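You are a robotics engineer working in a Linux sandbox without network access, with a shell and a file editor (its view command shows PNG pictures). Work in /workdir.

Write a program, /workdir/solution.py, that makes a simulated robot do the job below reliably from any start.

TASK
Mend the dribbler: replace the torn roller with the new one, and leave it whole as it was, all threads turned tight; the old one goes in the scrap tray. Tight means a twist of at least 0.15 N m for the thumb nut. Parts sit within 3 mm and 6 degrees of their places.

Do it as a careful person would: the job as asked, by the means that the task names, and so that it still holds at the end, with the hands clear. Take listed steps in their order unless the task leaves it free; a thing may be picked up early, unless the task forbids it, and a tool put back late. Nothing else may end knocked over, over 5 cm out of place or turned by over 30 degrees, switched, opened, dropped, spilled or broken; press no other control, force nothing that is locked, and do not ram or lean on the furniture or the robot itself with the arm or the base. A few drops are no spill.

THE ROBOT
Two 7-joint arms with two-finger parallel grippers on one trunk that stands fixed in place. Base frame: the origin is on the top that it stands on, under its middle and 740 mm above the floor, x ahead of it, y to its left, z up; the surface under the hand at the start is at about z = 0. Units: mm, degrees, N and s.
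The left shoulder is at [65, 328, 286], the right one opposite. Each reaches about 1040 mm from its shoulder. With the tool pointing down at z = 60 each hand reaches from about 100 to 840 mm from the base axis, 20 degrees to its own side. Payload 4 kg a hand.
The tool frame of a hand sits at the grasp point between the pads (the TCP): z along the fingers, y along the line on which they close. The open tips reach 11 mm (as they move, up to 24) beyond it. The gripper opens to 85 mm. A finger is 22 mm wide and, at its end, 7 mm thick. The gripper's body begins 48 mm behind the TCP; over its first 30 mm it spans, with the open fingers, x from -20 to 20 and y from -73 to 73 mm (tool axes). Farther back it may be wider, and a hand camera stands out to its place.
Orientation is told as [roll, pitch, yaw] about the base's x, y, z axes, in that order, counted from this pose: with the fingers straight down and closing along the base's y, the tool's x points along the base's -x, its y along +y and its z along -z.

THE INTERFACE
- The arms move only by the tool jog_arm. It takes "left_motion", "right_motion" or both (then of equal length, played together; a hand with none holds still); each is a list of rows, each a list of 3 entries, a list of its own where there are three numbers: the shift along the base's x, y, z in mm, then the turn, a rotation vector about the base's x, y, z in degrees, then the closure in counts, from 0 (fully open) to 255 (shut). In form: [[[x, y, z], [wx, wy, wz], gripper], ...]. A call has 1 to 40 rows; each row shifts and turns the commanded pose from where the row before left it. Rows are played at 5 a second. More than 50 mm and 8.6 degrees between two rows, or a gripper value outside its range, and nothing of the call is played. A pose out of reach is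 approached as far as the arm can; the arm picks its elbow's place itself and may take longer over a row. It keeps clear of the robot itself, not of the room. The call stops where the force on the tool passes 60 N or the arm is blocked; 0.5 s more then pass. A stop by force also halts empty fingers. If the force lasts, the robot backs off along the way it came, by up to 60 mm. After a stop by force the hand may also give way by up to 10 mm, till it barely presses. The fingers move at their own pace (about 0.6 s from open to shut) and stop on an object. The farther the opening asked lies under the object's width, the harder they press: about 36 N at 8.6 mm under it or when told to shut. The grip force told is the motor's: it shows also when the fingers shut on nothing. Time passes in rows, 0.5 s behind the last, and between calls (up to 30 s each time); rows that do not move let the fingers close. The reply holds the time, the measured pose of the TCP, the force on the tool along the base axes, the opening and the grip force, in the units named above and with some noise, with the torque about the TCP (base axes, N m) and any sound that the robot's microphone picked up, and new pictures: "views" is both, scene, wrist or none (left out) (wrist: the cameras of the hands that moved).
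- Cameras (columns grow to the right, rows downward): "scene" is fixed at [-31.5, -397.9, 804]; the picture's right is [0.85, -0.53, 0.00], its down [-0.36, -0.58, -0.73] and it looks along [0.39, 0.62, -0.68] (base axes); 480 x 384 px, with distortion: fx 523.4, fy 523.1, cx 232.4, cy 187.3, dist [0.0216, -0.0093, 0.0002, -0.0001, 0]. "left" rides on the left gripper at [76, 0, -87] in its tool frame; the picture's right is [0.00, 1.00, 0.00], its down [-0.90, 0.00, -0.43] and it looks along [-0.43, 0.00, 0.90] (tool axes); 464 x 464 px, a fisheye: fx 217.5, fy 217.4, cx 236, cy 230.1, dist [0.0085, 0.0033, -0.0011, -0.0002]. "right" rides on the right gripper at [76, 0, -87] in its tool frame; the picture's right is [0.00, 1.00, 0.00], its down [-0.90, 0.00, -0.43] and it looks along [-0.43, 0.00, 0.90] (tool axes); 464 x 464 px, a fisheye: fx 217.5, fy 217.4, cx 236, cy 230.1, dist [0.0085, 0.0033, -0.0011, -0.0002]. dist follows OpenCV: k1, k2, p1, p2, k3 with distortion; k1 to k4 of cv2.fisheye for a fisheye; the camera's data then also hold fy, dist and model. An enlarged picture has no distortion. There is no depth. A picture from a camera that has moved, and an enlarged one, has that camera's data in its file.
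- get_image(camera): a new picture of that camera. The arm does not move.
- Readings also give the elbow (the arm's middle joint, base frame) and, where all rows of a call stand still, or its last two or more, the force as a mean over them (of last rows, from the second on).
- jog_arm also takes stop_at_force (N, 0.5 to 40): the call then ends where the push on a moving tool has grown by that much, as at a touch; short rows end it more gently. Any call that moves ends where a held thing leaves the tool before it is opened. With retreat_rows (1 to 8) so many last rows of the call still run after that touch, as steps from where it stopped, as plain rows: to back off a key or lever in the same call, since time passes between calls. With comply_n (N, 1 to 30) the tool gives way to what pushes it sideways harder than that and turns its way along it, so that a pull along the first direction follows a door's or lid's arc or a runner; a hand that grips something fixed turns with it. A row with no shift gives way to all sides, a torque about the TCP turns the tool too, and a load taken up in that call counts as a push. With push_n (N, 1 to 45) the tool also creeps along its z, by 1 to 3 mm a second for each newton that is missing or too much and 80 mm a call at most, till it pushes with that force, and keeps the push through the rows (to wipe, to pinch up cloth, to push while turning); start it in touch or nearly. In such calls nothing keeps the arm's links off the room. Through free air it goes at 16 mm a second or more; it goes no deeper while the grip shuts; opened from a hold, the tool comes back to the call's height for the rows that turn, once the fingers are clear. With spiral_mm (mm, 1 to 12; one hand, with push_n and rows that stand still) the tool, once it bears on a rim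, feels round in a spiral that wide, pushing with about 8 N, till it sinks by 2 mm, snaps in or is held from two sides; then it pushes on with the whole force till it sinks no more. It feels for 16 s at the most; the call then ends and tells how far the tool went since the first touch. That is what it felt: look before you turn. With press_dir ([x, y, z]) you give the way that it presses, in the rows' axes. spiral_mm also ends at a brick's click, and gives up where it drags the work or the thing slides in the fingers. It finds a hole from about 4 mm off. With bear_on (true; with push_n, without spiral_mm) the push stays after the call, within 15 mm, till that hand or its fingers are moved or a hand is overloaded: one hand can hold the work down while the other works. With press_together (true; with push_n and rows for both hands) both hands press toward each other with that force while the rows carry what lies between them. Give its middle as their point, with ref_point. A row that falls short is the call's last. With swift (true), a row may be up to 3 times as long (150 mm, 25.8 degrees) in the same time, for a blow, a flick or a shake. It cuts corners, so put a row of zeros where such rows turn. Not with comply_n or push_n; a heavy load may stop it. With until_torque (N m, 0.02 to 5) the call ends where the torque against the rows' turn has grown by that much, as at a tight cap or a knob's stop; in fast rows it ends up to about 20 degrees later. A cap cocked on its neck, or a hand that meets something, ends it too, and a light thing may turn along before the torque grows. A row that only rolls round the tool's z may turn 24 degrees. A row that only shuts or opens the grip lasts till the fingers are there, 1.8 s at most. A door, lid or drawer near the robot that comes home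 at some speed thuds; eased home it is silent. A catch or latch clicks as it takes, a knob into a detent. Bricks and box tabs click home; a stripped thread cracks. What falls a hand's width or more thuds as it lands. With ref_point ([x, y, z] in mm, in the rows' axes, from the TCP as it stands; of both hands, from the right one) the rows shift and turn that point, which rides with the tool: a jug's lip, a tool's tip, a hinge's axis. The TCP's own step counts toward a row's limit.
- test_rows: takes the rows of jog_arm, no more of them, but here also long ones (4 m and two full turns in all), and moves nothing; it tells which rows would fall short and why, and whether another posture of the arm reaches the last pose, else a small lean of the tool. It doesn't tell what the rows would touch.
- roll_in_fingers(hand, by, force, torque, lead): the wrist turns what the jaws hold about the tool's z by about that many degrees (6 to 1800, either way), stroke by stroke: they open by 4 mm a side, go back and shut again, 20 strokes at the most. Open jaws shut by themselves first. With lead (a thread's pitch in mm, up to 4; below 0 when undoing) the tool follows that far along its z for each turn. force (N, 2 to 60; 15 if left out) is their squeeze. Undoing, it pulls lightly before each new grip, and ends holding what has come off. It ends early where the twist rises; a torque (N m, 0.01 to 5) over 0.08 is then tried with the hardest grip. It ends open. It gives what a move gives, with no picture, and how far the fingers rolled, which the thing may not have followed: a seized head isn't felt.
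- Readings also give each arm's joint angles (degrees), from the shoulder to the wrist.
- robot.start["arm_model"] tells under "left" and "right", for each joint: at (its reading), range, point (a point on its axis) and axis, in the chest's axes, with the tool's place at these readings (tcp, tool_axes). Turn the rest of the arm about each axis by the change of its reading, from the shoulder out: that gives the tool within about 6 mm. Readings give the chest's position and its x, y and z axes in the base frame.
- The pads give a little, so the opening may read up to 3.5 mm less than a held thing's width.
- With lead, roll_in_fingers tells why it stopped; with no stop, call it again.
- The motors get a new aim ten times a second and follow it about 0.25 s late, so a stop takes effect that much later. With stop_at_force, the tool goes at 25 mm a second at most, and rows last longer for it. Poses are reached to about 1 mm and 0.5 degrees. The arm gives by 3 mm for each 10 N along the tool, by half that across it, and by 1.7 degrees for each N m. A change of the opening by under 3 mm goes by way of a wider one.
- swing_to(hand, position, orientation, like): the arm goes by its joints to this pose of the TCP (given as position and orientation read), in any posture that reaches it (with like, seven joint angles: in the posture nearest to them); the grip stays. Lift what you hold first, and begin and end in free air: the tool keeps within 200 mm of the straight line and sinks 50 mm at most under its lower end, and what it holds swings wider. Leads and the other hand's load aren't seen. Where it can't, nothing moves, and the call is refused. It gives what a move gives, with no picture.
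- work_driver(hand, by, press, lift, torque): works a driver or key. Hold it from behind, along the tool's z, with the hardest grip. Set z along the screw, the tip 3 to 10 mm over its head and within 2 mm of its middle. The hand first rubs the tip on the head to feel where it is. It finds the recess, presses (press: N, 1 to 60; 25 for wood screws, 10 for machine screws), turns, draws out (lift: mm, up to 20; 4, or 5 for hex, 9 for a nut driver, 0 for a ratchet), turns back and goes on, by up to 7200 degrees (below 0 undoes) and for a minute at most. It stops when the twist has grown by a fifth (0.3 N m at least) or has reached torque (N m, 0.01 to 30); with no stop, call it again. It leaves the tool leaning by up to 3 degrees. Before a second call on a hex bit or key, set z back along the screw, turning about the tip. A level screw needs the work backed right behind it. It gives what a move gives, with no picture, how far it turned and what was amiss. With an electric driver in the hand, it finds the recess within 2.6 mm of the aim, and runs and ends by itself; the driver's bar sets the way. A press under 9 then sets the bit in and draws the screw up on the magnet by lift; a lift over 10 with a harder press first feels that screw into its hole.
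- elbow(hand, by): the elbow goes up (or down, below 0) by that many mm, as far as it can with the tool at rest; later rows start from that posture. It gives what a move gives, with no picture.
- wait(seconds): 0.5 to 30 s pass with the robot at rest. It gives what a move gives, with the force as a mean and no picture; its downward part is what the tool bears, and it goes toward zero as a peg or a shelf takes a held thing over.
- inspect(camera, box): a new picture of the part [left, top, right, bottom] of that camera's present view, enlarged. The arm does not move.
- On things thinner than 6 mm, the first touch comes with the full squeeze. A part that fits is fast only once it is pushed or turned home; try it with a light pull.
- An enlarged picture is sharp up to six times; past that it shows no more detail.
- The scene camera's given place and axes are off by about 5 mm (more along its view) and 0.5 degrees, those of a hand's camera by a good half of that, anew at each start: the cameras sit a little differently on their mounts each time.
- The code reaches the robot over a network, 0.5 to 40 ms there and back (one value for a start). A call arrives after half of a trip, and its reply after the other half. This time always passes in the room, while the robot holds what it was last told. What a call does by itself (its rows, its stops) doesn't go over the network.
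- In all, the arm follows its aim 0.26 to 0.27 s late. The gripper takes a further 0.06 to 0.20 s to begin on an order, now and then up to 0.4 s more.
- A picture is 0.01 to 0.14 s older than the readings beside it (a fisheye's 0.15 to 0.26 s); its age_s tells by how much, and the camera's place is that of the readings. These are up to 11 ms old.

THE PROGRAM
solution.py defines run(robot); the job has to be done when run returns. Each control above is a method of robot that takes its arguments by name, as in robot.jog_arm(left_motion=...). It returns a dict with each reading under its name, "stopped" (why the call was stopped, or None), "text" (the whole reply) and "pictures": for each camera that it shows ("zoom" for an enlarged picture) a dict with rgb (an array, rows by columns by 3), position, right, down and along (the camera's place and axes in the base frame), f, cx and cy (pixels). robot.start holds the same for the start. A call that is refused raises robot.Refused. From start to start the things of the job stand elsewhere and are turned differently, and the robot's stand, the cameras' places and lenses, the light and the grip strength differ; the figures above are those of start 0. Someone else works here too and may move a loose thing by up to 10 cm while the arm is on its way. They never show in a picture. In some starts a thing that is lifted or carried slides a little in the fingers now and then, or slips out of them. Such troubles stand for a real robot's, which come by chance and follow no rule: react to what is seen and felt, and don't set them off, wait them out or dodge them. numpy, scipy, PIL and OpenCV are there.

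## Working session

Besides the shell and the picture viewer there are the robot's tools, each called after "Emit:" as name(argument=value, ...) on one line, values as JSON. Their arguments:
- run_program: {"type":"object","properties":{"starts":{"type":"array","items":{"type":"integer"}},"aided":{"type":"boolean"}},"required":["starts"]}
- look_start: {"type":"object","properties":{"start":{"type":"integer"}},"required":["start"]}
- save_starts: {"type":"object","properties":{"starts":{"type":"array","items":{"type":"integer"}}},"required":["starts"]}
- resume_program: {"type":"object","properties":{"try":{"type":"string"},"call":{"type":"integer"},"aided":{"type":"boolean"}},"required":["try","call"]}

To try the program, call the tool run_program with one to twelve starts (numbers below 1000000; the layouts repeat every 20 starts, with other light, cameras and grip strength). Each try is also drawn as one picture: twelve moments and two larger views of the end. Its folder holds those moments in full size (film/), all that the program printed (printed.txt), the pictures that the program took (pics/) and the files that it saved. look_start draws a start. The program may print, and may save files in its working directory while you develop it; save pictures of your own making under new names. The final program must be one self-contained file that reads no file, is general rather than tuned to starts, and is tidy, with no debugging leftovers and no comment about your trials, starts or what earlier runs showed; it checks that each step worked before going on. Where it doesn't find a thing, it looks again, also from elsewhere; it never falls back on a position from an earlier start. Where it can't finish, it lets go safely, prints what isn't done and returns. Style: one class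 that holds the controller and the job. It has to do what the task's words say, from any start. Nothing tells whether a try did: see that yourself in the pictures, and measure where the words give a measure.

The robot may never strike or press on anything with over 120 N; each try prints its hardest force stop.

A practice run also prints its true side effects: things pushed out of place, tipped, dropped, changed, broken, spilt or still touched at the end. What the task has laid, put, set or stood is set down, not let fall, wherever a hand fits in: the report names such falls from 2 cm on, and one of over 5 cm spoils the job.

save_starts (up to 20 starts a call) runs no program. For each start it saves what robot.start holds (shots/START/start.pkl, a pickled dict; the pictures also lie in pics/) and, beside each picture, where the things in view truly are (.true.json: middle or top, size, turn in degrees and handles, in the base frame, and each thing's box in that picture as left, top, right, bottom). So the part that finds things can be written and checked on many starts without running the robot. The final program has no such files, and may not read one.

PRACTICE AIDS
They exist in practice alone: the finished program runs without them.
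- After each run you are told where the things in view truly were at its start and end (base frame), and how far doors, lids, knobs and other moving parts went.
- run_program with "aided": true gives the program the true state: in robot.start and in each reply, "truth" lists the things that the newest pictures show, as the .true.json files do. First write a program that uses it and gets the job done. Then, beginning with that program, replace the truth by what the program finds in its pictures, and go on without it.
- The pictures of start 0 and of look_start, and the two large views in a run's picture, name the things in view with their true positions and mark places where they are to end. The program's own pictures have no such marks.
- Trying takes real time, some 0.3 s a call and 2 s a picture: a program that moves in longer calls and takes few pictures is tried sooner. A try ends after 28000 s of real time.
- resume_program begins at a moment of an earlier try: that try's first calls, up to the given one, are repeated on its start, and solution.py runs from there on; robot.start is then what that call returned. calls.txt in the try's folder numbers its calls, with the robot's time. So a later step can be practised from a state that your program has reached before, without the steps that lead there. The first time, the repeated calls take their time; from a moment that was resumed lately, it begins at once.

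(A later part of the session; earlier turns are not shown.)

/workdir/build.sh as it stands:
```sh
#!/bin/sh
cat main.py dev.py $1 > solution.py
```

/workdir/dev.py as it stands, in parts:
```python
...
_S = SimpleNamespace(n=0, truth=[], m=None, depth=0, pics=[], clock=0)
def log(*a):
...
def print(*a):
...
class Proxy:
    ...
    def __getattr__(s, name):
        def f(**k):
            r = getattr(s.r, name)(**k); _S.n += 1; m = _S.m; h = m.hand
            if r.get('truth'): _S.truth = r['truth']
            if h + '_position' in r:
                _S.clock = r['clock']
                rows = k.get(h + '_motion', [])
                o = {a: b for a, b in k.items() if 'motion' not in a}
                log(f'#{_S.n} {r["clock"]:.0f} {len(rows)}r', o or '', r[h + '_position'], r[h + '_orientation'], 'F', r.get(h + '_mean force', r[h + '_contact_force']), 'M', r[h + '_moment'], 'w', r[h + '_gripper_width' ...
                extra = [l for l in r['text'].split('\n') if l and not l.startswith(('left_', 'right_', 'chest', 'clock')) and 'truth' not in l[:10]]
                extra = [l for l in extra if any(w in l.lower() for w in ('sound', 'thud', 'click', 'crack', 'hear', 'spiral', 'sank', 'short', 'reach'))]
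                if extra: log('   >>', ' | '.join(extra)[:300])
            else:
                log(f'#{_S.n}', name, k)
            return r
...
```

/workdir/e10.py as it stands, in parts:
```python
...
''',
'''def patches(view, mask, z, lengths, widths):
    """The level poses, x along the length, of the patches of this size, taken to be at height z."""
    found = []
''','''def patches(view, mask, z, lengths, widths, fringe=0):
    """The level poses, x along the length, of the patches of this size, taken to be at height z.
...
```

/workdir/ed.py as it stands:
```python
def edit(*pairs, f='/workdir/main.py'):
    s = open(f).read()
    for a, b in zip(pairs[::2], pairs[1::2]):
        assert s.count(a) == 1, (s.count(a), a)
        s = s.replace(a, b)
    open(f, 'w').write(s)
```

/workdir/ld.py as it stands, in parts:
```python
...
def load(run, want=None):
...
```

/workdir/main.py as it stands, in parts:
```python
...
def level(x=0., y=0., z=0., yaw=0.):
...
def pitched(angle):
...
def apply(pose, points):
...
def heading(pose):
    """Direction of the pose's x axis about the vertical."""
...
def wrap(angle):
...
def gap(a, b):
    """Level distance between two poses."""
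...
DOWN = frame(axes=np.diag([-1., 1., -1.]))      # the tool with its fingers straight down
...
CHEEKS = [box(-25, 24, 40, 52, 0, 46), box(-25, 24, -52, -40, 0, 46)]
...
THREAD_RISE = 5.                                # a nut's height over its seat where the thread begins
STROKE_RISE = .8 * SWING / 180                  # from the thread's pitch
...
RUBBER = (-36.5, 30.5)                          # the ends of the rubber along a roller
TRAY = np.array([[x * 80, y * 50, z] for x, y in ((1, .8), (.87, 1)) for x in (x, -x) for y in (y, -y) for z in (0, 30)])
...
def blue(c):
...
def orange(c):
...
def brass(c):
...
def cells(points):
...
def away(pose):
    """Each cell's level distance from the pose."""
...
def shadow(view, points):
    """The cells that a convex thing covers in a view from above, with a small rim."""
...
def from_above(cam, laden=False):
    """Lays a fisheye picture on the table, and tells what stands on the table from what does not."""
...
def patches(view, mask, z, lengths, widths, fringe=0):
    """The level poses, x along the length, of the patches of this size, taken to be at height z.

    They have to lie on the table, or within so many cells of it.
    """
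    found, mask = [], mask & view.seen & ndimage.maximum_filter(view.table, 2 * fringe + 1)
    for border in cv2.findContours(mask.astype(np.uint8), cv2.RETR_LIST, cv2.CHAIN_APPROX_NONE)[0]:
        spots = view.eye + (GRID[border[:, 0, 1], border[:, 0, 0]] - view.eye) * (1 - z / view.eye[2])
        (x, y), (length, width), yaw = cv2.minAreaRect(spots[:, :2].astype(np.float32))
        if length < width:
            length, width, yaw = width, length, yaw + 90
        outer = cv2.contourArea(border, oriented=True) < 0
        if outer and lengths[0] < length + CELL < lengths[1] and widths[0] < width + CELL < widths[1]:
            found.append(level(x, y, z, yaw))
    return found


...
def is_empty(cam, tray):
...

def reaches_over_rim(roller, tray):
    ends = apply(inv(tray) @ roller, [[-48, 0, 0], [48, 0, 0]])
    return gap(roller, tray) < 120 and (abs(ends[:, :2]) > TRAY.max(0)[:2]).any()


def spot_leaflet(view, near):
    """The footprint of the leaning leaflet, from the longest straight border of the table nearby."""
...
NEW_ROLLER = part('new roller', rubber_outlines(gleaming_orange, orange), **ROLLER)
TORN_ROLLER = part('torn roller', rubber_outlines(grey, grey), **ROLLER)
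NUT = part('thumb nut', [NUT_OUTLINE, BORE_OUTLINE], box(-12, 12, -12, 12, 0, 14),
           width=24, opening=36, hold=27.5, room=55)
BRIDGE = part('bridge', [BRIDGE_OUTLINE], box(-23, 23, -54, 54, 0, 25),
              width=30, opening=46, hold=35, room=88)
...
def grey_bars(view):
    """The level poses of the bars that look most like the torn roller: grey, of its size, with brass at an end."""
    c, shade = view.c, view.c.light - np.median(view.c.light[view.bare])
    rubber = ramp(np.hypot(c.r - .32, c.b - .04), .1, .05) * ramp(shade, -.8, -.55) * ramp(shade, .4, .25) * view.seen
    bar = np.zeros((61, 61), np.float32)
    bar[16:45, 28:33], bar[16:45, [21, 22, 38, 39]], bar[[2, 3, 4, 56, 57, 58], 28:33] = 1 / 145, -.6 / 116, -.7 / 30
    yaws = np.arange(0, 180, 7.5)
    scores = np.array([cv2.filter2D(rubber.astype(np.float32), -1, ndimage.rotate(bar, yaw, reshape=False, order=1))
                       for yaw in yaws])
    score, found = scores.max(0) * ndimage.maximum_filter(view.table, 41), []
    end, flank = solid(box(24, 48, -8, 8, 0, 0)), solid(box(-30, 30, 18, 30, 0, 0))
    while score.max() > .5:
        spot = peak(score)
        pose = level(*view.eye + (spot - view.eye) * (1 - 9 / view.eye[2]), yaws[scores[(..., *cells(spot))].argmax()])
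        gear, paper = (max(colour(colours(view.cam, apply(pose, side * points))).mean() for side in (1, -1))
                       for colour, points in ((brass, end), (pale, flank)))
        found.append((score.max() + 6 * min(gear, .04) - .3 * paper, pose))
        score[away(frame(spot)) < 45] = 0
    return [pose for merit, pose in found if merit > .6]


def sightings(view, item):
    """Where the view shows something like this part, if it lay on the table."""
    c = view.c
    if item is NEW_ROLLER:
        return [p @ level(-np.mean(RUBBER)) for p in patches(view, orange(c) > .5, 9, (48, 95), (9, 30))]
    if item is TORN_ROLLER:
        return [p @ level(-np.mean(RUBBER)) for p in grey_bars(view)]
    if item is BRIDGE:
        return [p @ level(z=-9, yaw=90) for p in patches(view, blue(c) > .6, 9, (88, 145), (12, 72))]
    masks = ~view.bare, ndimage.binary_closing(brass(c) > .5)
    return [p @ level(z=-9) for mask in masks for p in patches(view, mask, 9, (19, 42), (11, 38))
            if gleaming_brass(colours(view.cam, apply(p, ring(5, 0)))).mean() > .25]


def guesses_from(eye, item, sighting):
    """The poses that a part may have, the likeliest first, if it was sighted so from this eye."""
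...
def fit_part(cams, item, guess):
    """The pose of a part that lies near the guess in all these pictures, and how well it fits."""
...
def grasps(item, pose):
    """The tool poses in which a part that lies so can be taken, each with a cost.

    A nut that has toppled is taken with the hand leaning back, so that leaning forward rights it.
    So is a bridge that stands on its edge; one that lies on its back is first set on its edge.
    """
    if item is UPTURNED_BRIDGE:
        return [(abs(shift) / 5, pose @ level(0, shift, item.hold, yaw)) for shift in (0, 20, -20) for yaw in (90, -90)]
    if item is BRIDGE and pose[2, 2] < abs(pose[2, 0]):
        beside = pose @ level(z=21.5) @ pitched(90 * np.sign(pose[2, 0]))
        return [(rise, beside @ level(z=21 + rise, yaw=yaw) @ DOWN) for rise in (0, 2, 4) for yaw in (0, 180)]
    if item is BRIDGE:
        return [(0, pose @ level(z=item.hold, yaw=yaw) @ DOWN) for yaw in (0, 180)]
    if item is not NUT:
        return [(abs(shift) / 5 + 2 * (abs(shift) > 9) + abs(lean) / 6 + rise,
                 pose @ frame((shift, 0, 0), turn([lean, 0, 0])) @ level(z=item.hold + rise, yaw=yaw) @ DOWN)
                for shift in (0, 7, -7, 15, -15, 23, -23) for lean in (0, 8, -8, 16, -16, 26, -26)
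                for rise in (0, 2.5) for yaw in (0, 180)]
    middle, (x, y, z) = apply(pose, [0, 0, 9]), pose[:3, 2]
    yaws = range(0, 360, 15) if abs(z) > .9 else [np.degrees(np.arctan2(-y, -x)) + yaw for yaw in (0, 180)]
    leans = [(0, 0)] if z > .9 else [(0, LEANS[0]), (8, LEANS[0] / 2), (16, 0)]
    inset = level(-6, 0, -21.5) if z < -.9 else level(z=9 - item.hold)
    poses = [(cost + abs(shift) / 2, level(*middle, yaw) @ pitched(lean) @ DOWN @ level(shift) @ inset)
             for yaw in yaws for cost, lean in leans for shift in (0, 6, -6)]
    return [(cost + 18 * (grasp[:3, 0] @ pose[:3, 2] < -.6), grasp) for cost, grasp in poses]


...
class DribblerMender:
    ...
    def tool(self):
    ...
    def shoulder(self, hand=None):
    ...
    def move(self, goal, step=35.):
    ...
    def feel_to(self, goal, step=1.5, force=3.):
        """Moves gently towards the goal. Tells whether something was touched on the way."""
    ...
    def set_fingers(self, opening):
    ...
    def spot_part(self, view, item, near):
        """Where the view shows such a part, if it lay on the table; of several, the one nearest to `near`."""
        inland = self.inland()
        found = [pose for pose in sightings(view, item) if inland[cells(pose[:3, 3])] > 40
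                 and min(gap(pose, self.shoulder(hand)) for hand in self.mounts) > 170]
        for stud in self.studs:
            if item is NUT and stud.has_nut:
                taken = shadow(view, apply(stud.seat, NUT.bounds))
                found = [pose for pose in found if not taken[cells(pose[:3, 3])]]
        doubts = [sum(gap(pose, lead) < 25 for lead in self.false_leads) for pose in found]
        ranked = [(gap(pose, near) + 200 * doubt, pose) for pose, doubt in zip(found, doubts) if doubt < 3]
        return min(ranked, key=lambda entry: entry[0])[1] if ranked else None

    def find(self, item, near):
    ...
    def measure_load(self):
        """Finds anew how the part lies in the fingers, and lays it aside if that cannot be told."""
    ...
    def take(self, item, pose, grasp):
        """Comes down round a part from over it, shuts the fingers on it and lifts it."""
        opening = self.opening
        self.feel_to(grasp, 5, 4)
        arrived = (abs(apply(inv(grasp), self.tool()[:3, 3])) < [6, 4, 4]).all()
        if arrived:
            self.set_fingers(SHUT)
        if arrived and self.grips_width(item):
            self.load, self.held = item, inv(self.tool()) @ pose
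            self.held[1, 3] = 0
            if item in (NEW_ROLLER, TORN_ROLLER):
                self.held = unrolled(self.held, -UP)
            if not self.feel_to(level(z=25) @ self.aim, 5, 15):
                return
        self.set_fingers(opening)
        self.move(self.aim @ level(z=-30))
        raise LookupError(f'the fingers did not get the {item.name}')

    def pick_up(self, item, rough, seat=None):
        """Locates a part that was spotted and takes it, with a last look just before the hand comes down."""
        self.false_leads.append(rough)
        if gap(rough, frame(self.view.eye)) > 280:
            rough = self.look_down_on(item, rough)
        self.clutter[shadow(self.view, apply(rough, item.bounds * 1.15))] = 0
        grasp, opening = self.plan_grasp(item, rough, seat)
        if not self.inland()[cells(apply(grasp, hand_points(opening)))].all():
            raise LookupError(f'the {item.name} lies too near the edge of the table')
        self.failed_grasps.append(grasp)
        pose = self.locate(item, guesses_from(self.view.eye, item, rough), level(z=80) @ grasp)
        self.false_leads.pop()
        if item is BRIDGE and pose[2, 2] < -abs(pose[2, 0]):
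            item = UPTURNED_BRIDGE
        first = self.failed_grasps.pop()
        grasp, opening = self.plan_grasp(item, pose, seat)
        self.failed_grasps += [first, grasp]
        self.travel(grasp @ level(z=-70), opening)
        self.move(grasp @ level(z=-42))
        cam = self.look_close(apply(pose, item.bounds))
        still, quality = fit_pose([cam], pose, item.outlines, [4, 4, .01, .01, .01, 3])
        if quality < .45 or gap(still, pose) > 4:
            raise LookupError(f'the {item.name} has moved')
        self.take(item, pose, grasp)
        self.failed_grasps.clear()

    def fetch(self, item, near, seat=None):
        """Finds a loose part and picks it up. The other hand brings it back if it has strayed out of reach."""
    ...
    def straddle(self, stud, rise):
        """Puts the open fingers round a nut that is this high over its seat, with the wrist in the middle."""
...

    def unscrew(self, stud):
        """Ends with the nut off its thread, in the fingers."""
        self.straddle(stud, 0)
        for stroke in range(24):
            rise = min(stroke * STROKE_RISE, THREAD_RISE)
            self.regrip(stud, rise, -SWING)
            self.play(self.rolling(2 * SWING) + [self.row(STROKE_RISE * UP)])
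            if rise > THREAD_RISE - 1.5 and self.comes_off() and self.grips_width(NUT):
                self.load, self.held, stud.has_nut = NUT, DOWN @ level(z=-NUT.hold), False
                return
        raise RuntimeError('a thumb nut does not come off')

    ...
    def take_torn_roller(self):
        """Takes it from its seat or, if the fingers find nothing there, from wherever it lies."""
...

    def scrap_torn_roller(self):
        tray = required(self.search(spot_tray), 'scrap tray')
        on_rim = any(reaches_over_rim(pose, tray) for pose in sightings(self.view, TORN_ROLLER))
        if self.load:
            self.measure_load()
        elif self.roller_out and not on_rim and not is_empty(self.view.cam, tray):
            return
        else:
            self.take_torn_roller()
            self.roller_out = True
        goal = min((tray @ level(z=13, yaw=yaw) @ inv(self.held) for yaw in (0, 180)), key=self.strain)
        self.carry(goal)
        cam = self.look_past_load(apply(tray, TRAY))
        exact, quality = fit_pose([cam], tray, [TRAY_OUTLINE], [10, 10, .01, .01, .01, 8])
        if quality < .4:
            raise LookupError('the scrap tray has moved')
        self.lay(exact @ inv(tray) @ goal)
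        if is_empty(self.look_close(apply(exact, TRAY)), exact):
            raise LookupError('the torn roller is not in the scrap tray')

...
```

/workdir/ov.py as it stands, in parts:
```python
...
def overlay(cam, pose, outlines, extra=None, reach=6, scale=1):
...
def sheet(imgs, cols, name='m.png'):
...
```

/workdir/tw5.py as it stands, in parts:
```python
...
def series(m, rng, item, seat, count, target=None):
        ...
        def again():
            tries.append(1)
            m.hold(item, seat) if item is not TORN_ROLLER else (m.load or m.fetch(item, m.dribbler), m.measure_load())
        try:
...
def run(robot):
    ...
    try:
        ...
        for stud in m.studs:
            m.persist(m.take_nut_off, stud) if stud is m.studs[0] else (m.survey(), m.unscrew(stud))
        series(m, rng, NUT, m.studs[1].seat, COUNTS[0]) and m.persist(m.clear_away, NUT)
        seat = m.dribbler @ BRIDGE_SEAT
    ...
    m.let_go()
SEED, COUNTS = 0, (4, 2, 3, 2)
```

```bash
cd /workdir && cat > e18.py <<'EOF'
from ed import edit
edit('''    """The level poses of the bars that look most like the torn roller: grey, of its size, with brass at an end."""
''','''    """The merits and level poses of the bars that look like the torn roller: grey, of its size, brass at an end."""
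''','''    return [pose for merit, pose in found if merit > .6]
''','''    return [(merit, pose) for merit, pose in found if merit > .62]
''','''    """Where the view shows something like this part, if it lay on the table."""
    c = view.c
    if item is NEW_ROLLER:
        return [p @ level(-np.mean(RUBBER)) for p in patches(view, orange(c) > .5, 9, (48, 95), (9, 30))]
    if item is TORN_ROLLER:
        return [p @ level(-np.mean(RUBBER)) for p in grey_bars(view)]
    if item is BRIDGE:
        return [p @ level(z=-9, yaw=90) for p in patches(view, blue(c) > .6, 9, (88, 145), (12, 72))]
    masks = ~view.bare, ndimage.binary_closing(brass(c) > .5)
    return [p @ level(z=-9) for mask in masks for p in patches(view, mask, 9, (19, 42), (11, 38))
''','''    """How well and where the view shows something like this part, if it lay on the table."""
    c = view.c
    if item is TORN_ROLLER:
        return [(merit, p @ level(-np.mean(RUBBER))) for merit, p in grey_bars(view)]
    if item is NEW_ROLLER:
        return [(1, p @ level(-np.mean(RUBBER))) for p in patches(view, orange(c) > .5, 9, (48, 95), (9, 30))]
    if item is BRIDGE:
        return [(1, p @ level(z=-9, yaw=90)) for p in patches(view, blue(c) > .6, 9, (88, 145), (12, 72))]
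    masks = ~view.bare, ndimage.binary_closing(brass(c) > .5)
    return [(1, p @ level(z=-9)) for mask in masks for p in patches(view, mask, 9, (19, 42), (11, 38))
''','''        """Where the view shows such a part, if it lay on the table; of several, the one nearest to `near`."""
        inland = self.inland()
        found = [pose for pose in sightings(view, item) if inland[cells(pose[:3, 3])] > 40
                 and min(gap(pose, self.shoulder(hand)) for hand in self.mounts) > 170]
        for stud in self.studs:
            if item is NUT and stud.has_nut:
                taken = shadow(view, apply(stud.seat, NUT.bounds))
                found = [pose for pose in found if not taken[cells(pose[:3, 3])]]
        doubts = [sum(gap(pose, lead) < 25 for lead in self.false_leads) for pose in found]
        ranked = [(gap(pose, near) + 200 * doubt, pose) for pose, doubt in zip(found, doubts) if doubt < 3]
        return min(ranked, key=lambda entry: entry[0])[1] if ranked else None
''','''        """Where the view shows such a part, if it lay on the table; of equal ones, the nearest to `near`."""
        possible = self.inland() > 40
        for hand in self.mounts:
            possible &= away(self.shoulder(hand)) > 170
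        for stud in self.studs:
            if item is NUT and stud.has_nut:
                possible &= ~shadow(view, apply(stud.seat, NUT.bounds))
        ranked = []
        for merit, pose in sightings(view, item):
            doubt = sum(gap(pose, lead) < 25 for lead in self.false_leads)
            if possible[cells(pose[:3, 3])] and doubt < 3:
                ranked.append((gap(pose, near) + 200 * doubt - 1500 * merit, pose))
        return min(ranked, key=lambda entry: entry[0])[1] if ranked else None
''','''        on_rim = any(reaches_over_rim(pose, tray) for pose in sightings(self.view, TORN_ROLLER))
        if self.load:
            self.measure_load()
        elif self.roller_out and not on_rim and not is_empty(self.view.cam, tray):
            return
''','''        if self.load:
            self.measure_load()
        elif self.roller_out and self.lies_in(tray):
            return
''','''    def scrap_torn_roller(self):
''','''    def lies_in(self, tray):
        """Whether the last survey shows the torn roller inside the tray."""
        roller = self.spot_part(self.view, TORN_ROLLER, tray)
        if roller is not None and (abs(apply(inv(tray) @ roller, [[-48, 0, 0], [48, 0, 0]])) > TRAY.max(0)).any():
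            return False
        return not is_empty(self.view.cam, tray)

    def scrap_torn_roller(self):
''','''def reaches_over_rim(roller, tray):
    ends = apply(inv(tray) @ roller, [[-48, 0, 0], [48, 0, 0]])
    return gap(roller, tray) < 120 and (abs(ends[:, :2]) > TRAY.max(0)[:2]).any()


''','')
EOF
python3 e18.py; grep -n "fringe" main.py; cat > t38.py <<'EOF'
from ov import *
tops=pickle.load(open('torn_tops.pkl','rb'))
hit=miss=0
for run,n,cam,s in tops:
    cam.rgb=cam.rgb.astype(np.float32); v=from_above(cam); f=sightings(v,TORN_ROLLER); cam.rgb=None
    f=[(gap(x,s.dribbler)-1500*k,x) for k,x in f if abs(x[1,3])<520 and x[0,3]<700]
    f=[min(f,key=lambda e:e[0])[1]] if f else []
    if not s.t:
        if f: print(run,n,'no truth',[x[:2,3].round().tolist() for x in f])
        continue
    p=np.array(s.t['centre']); q=v.eye+(p-v.eye)*(v.eye[2]-9)/(v.eye[2]-p[2])
    ok=[x for x in f if norm(x[:2,3]-q[:2])<28]; bad=[x[:2,3].round().tolist() for x in f if norm(x[:2,3]-q[:2])>=28]
    if v.seen[cells(q)]: hit+=bool(ok); miss+=not ok
    if bad or (not ok and v.seen[cells(q)]): print(run,n,p,'d',int(norm(v.eye[:2]-p[:2])),'hit' if ok else 'MISS' if v.seen[cells(q)] else 'unseen',bad)
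print(hit,miss)
EOF
python3 t38.py
```

```text
480:def patches(view, mask, z, lengths, widths, fringe=0):
485:    found, mask = [], mask & view.seen & ndimage.maximum_filter(view.table, 2 * fringe + 1)
019_start14 189 [444.  20.   9.] d 423 MISS []
019_start14 292 [444.  20.   9.] d 256 MISS [[370.0, 144.0]]
019_start6 160 [414. -66.  35.] d 149 MISS [[362.0, 154.0]]
019_start6 176 [414. -66.  35.] d 146 MISS [[362.0, 154.0]]
019_start6 298 [414. -66.  35.] d 290 MISS [[370.0, 144.0]]
019_start6 306 [414. -66.  35.] d 104 MISS [[577.0, 42.0]]
020_start0 176 [564. -48.   9.] d 256 MISS [[362.0, 154.0]]
020_start0 178 [564. -48.   9.] d 242 MISS [[360.0, 166.0]]
020_start10 154 [348.  71.  44.] d 163 MISS [[360.0, 168.0]]
020_start10 161 [348.  71.  44.] d 448 unseen [[395.0, -129.0]]
020_start9 206 [440.  49.   9.] d 237 MISS []
020_start9 346 [440.  49.   9.] d 627 unseen [[620.0, 217.0]]
020_start9 374 [440.  49.   9.] d 493 unseen [[592.0, 133.0]]
024_start10 650 [347.  78.  40.] d 338 MISS []
024_start10 652 [347.  78.  40.] d 268 MISS []
024_start10 654 [347.  78.  40.] d 360 MISS []
024_start10 689 [347.  78.  40.] d 269 MISS []
024_start13 394 [340.  94.  33.] d 416 MISS []
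024_start4 433 [350.  99.  45.] d 305 MISS [[478.0, 27.0]]
024_start4 449 [350.  99.  45.] d 441 unseen [[630.0, 397.0]]
176 16
```

```bash
cd /workdir && cat > e19.py <<'EOF'
from ed import edit
edit('''    return [(merit, pose) for merit, pose in found if merit > .62]
''','''    return found
''','''        possible = self.inland() > 40
        for hand in self.mounts:
            possible &= away(self.shoulder(hand)) > 170
        for stud in self.studs:
            if item is NUT and stud.has_nut:
                possible &= ~shadow(view, apply(stud.seat, NUT.bounds))
''','''        needed = np.where(self.inland() > 40, .62, np.inf)
        for hand in self.mounts:
            needed[away(self.shoulder(hand)) < 170] = np.inf
        for cheek, stud in zip(CHEEKS, self.studs):
            needed[shadow(view, apply(self.dribbler, cheek))] += .25
            if item is NUT and stud.has_nut:
                needed[shadow(view, apply(stud.seat, NUT.bounds))] = np.inf
''','''            if possible[cells(pose[:3, 3])] and doubt < 3:
''','''            if merit > needed[cells(pose[:3, 3])] and doubt < 3:
''','''def patches(view, mask, z, lengths, widths, fringe=0):
    """The level poses, x along the length, of the patches of this size, taken to be at height z.

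    They have to lie on the table, or within so many cells of it.
    """
    found, mask = [], mask & view.seen & ndimage.maximum_filter(view.table, 2 * fringe + 1)
''','''def patches(view, mask, z, lengths, widths):
    """The level poses, x along the length, of the patches of this size on the table, taken to be at height z."""
    found, mask = [], mask & view.seen & view.table
''')
EOF
python3 e19.py; cat > t41.py <<'EOF'
from ov import *
import sys
pairs=pickle.load(open('torn_pairs.pkl','rb'))
ims=[]
for run,n,cams,s,top in pairs:
    for c in cams+[top]: c.rgb=c.rgb.astype(np.float32)
    p=np.array(s.t['centre']); v=from_above(top); q=v.eye+(p-v.eye)*(v.eye[2]-9)/(v.eye[2]-p[2])
    f=[x for k,x in sightings(v,TORN_ROLLER) if norm(x[:2,3]-q[:2])<28]
    if not f: print(run,n,'unsighted'); continue
    fits=[]
    for g in guesses_from(v.eye,TORN_ROLLER,f[0]):
        fits.append(fit_part(cams,TORN_ROLLER,g))
        if fits[-1][1]>.85: break
    pose,k=max(fits,key=lambda f:f[1])
    e=apply(inv(pose),p)
    bad=k<.55 or abs(e[0])>3 or norm(e[1:])>2.5
    print(run,n,p,s.t['yaw'],'q %.2f'%k,'n',len(fits),'err',e,'yaw %.0f'%wrap(heading(pose)-s.t['yaw']),'slope %.0f'%np.degrees(np.arcsin(pose[2,0])),'BAD'*bool(bad),flush=True)
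    if bad or k<.65:
        for c in cams: ims.append(cv2.resize(overlay(c,pose,TORN_ROLLER.outlines),(380,380),interpolation=cv2.INTER_AREA))
    for c in cams+[top]: c.rgb=c.rgb.astype(np.uint8)
sheet(ims[:16],4)
EOF
python3 t41.py
```

```text
018_start0 180 [400.   3.  15.] -96.0 q 0.90 n 1 err [-0.47  0.22  0.74] yaw -1 slope -9 
018_start1 164 [395. -18.  11.] -100.0 q 0.94 n 1 err [-0.7   0.01  1.58] yaw -0 slope -4 
018_start2 169 [ 499. -182.   29.] -46.0 q 0.94 n 1 err [ 1.01  0.49 -2.71] yaw 0 slope -25 BAD
019_start14 495 [444.  20.   9.] -100.0 q 0.77 n 9 err [-0.15 -0.2   0.83] yaw 0 slope -1 
019_start6 166 [414. -66.  35.] -89.0 q 0.61 n 9 err [-16.76   0.21  -0.6 ] yaw -180 slope 33 BAD
019_start6 245 [414. -66.  35.] -89.0 q 0.66 n 9 err [-16.65   0.02  -0.57] yaw -180 slope 33 BAD
019_start8 181 [442. -49.   9.] -179.0 q 0.86 n 1 err [-1.11  0.45  0.01] yaw -1 slope 1 
020_start0 186 [564. -48.   9.] -179.0 q 0.88 n 1 err [ 0.55 -0.38 -0.42] yaw -0 slope 1 
020_start1 161 [435.  -7.   9.] -110.0 q 0.80 n 9 err [-0.87  0.09  1.34] yaw -1 slope 1 
020_start16 157 [390. -17.  23.] -91.0 q 0.89 n 1 err [-0.58 -0.58  0.42] yaw -0 slope 12 
020_start7 164 [384.  12.  29.] -84.0 q 0.96 n 1 err [ 0.77 -0.12  0.46] yaw -1 slope -30 
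024_start0 556 [329.  98.  33.] -28.0 q 0.68 n 9 err [-0.14  0.1  -1.33] yaw -0 slope 11 
024_start0 582 [398. -29.  26.] -91.0 q 0.83 n 9 err [ 0.42 -0.37 -0.18] yaw -1 slope 27 
024_start0 607 [206.  23.   9.] -68.0 q 0.94 n 1 err [-0.14  0.26 -0.71] yaw 0 slope 0 
024_start1 359 [422.  49.   9.] -83.0 q 0.87 n 1 err [-0.15  0.17  0.33] yaw -1 slope -1 
024_start1 435 [422.  49.   9.] -83.0 q 0.88 n 1 err [0.06 0.27 0.33] yaw -0 slope -1 
024_start1 477 [422.  49.   9.] -83.0 q 0.92 n 1 err [ 0.29  0.32 -0.43] yaw -1 slope 0 
024_start1 498 [422.  49.   9.] -83.0 q 0.86 n 1 err [-0.86  0.28  1.13] yaw -1 slope -0 
024_start1 519 [422.  49.   9.] -83.0 q 0.88 n 1 err [ 0.01  0.53 -1.03] yaw -0 slope -1 
024_start10 526 [324.  62.  18.] -99.0 q 0.72 n 9 err [ 1.47  0.14 -2.57] yaw 0 slope -4 BAD
024_start10 545 [325.  62.  18.] -99.0 q 0.68 n 9 err [-0.48  0.97 -3.2 ] yaw -0 slope 2 BAD
024_start10 564 [326.  62.  18.] -99.0 q 0.68 n 9 err [ 0.15  0.69 -0.77] yaw 1 slope -2 
024_start10 590 [326.  62.  18.] -99.0 q 0.63 n 9 err [-0.88  1.1  -4.08] yaw 0 slope 1 BAD
024_start10 621 [192. -22.   9.] -53.0 q 0.94 n 1 err [-0.09  0.61 -0.09] yaw -1 slope -1 
024_start11 642 [313.  57.  18.] -91.0 q 0.81 n 9 err [0.35 0.39 0.34] yaw 0 slope 2 
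024_start11 672 [ 437. -134.    9.] -136.0 q 0.85 n 9 err [ 0.47  0.64 -0.34] yaw -0 slope 0 
024_start11 698 [318.  73.  18.] -90.0 q 0.86 n 1 err [ 1.    0.08 -0.91] yaw -1 slope 0 
024_start11 724 [311.  60.  18.] -91.0 q 0.70 n 9 err [-0.33  0.29 -1.78] yaw -2 slope -6 
024_start11 766 [ 428. -138.    9.] -138.0 q 0.85 n 1 err [ 0.61  0.27 -0.27] yaw 0 slope 1 
024_start12 661 [ 485. -139.    9.] -41.0 q 0.85 n 9 err [-0.26  0.34 -0.11] yaw 0 slope 0 
024_start12 693 [ 352. -392.    9.] -41.0 q 0.91 n 1 err [-0.26 -0.11 -0.51] yaw 0 slope 1 
024_start12 724 [ 351. -142.   45.] -44.0 q 0.79 n 9 err [ 0.43 -0.56 -0.28] yaw 0 slope -6 
024_start12 750 [ 485. -195.    9.] -85.0 q 0.81 n 9 err [0.04 0.24 1.11] yaw 0 slope 0 
024_start12 789 [ 540. -390.    9.] -130.0 q 0.88 n 2 err [ 0.78 -0.41  1.35] yaw -0 slope -0 
024_start16 652 [349. 100.  40.] -90.0 q 0.72 n 9 err [ 0.5  -0.15  0.31] yaw -0 slope 1 
024_start16 677 [425.  15.  15.] -127.0 q 0.76 n 9 err [-0.34 -0.11  2.08] yaw -1 slope 11 
024_start16 702 [295.  81.  14.] -106.0 q 0.78 n 9 err [ 0.42  0.56 -0.11] yaw -0 slope -8 
024_start16 731 [480.  79.   9.] -106.0 q 0.88 n 1 err [0.2  0.29 0.83] yaw 0 slope 1 
024_start2 724 [159. -62.   9.] -1.0 q 0.92 n 1 err [-0.78  0.51 -1.22] yaw -0 slope 0 
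024_start4 344 [283. -30.   9.] 4.0 q 0.93 n 1 err [ 0.24  0.16 -0.55] yaw 0 slope -1 
024_start4 375 [228.  20.   9.] 4.0 q 0.92 n 1 err [ 0.32  0.41 -0.65] yaw 1 slope -0 
024_start4 401 [398. -33.  27.] -77.0 q 0.85 n 5 err [ 0.32 -0.17 -0.01] yaw 1 slope 27 
024_start4 464 [350.  99.  45.] -88.0 q 0.81 n 9 err [-0.44 -0.35  0.  ] yaw -0 slope 4 
024_start4 493 [240.  27.   9.] -88.0 q 0.78 n 9 err [ 0.51  0.3  -0.95] yaw -1 slope -2 
```

View /workdir/m.png

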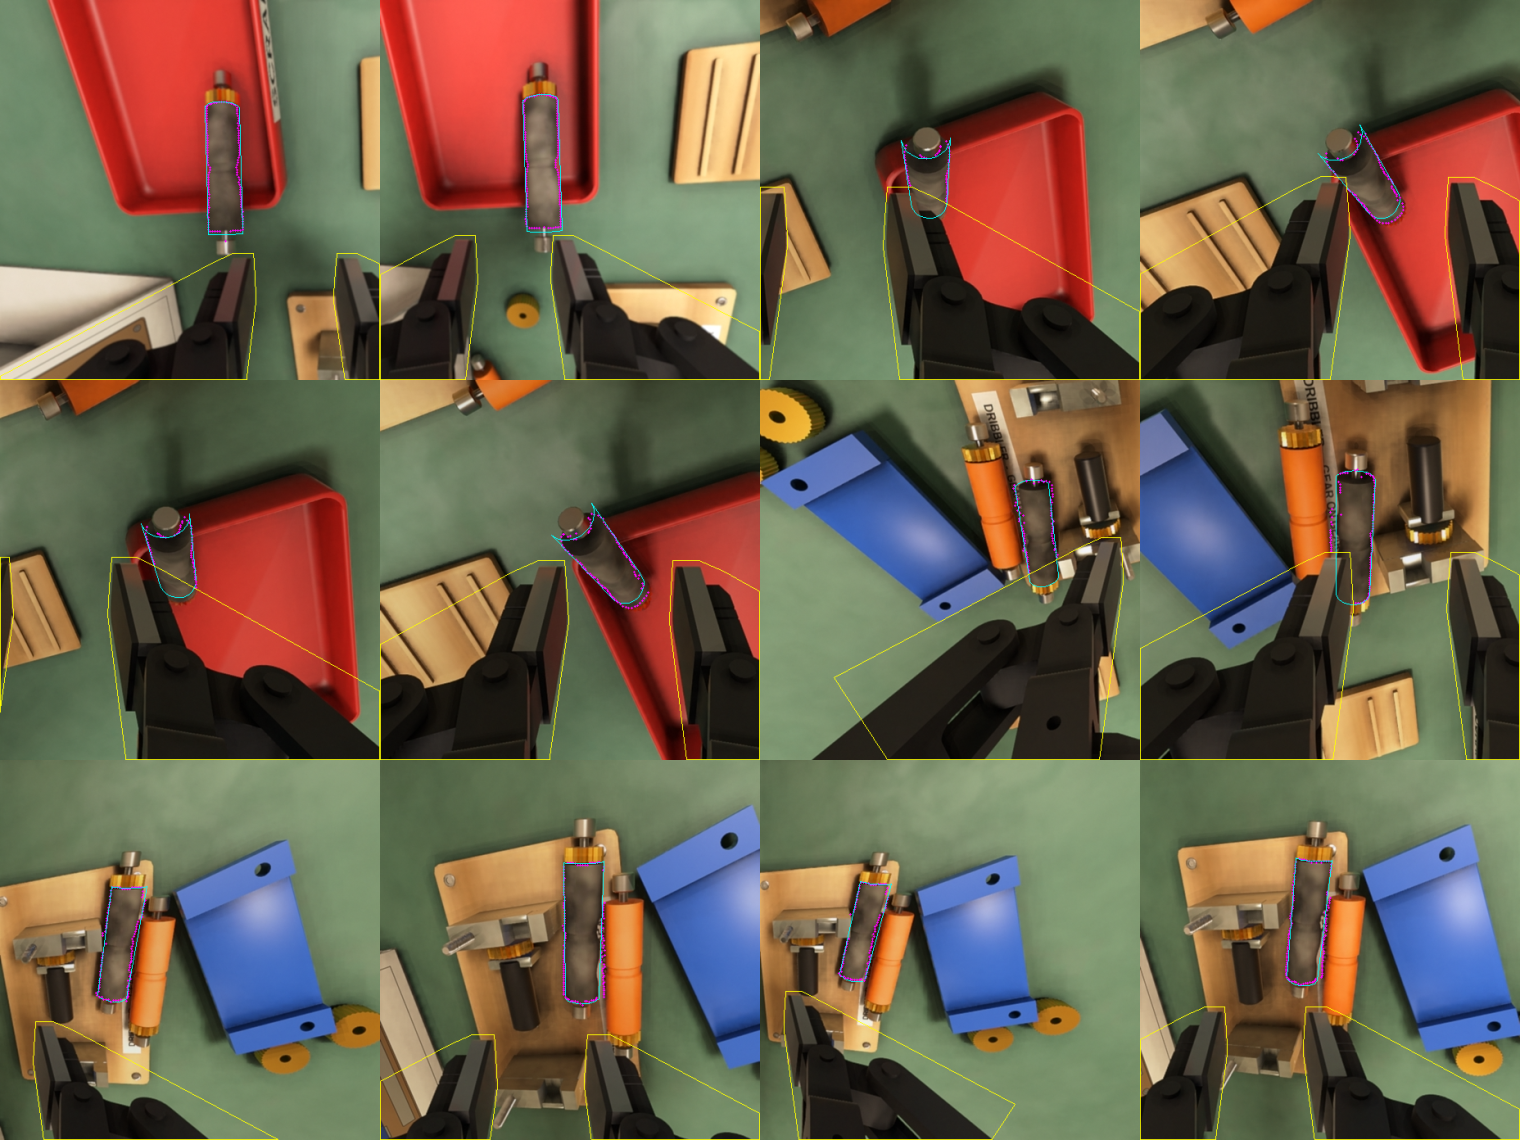

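```bash
cd /workdir && cat > e20.py <<'EOF'
from ed import edit
edit('''        opening = self.opening
        self.feel_to(grasp, 5, 4)
        arrived = (abs(apply(inv(grasp), self.tool()[:3, 3])) < [6, 4, 4]).all()
''','''        opening = self.opening
        if self.feel_to(grasp, 5, 4) and apply(inv(grasp), self.aim[:3, 3])[2] > -9:
            self.move(self.aim @ level(z=-1.5))     # a finger stands on something beside the part
            self.set_fingers(item.width + 3)
            self.feel_to(grasp, 2, 4)
        arrived = (abs(apply(inv(grasp), self.tool()[:3, 3])) < [6, 4, 7]).all()
''','''    poses = [(cost + abs(shift) / 2, level(*middle, yaw) @ pitched(lean) @ DOWN @ level(shift) @ inset)
             for yaw in yaws for cost, lean in leans for shift in (0, 6, -6)]
''','''    shifts = (0, 6, -6) if abs(z) > .9 else (0, 6, -6, 11, -11)
    poses = [(cost + shift ** 2 / 12, level(*middle, yaw) @ pitched(lean) @ DOWN @ level(shift) @ inset)
             for yaw in yaws for cost, lean in leans for shift in shifts]
''','''        if item is BRIDGE and pose[2, 2] < -abs(pose[2, 0]):
''','''        for stud in self.studs:
            if item is NUT and gap(pose, stud.seat) < 3 and pose[2, 2] > .9:
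                return self.unscrew(stud, THREAD_RISE - 1)
        if item is BRIDGE and pose[2, 2] < -abs(pose[2, 0]):
''','''    def unscrew(self, stud):
        """Ends with the nut off its thread, in the fingers."""
        self.straddle(stud, 0)
        for stroke in range(24):
            rise = min(stroke * STROKE_RISE, THREAD_RISE)
''','''    def unscrew(self, stud, start=0.):
        """Begins with the nut this high over its seat, and ends with it off its thread, in the fingers."""
        self.straddle(stud, start)
        for stroke in range(24):
            rise = min(start + stroke * STROKE_RISE, THREAD_RISE)
''')
edit('''(m.load or m.fetch(item, m.dribbler), m.measure_load())''','''(m.load or m.take_torn_roller(), m.measure_load())''',
'''SEED, COUNTS = 0, (4, 2, 3, 2)''','''SEED, COUNTS = 1, (0, 7, 4, 0)''',
'''        series(m, rng, NUT, m.studs[1].seat, COUNTS[0]) and''','''        series(m, rng, NUT, m.studs[1].seat, COUNTS[0]) and''',f='tw5.py')
edit('''                o = {a: b for a, b in k.items() if 'motion' not in a}''','''                o = {a: b for a, b in k.items() if 'motion' not in a}''','''                log(f'#{_S.n}', name, k)''','''                log(f'#{_S.n}', name, k if name != 'test_rows' else r['text'][:150].replace('\\n', ' '))''',f='dev.py')
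EOF
python3 e20.py; ./build.sh tw5.py; python3 -c "import solution"
```

```text
(no output)
```

```bash
cd /workdir && cat > e21.py <<'EOF'
from ed import edit
edit('''        self.false_leads.pop()
        for stud in self.studs:
            if item is NUT and gap(pose, stud.seat) < 3 and pose[2, 2] > .9:
                return self.unscrew(stud, THREAD_RISE - 1)
''','''        under = [stud for stud in self.studs if item is NUT and gap(pose, stud.seat) < 3]
        if under and under[0].has_nut:
            raise LookupError('the thumb nut that was seen is not a loose one')
        self.false_leads.pop()
        if under and pose[2, 2] > .9:
            return self.unscrew(under[0], THREAD_RISE - 1)
''')
EOF
python3 e21.py; ./build.sh tw5.py; python3 -c "import solution"
```

```text
(no output)
```

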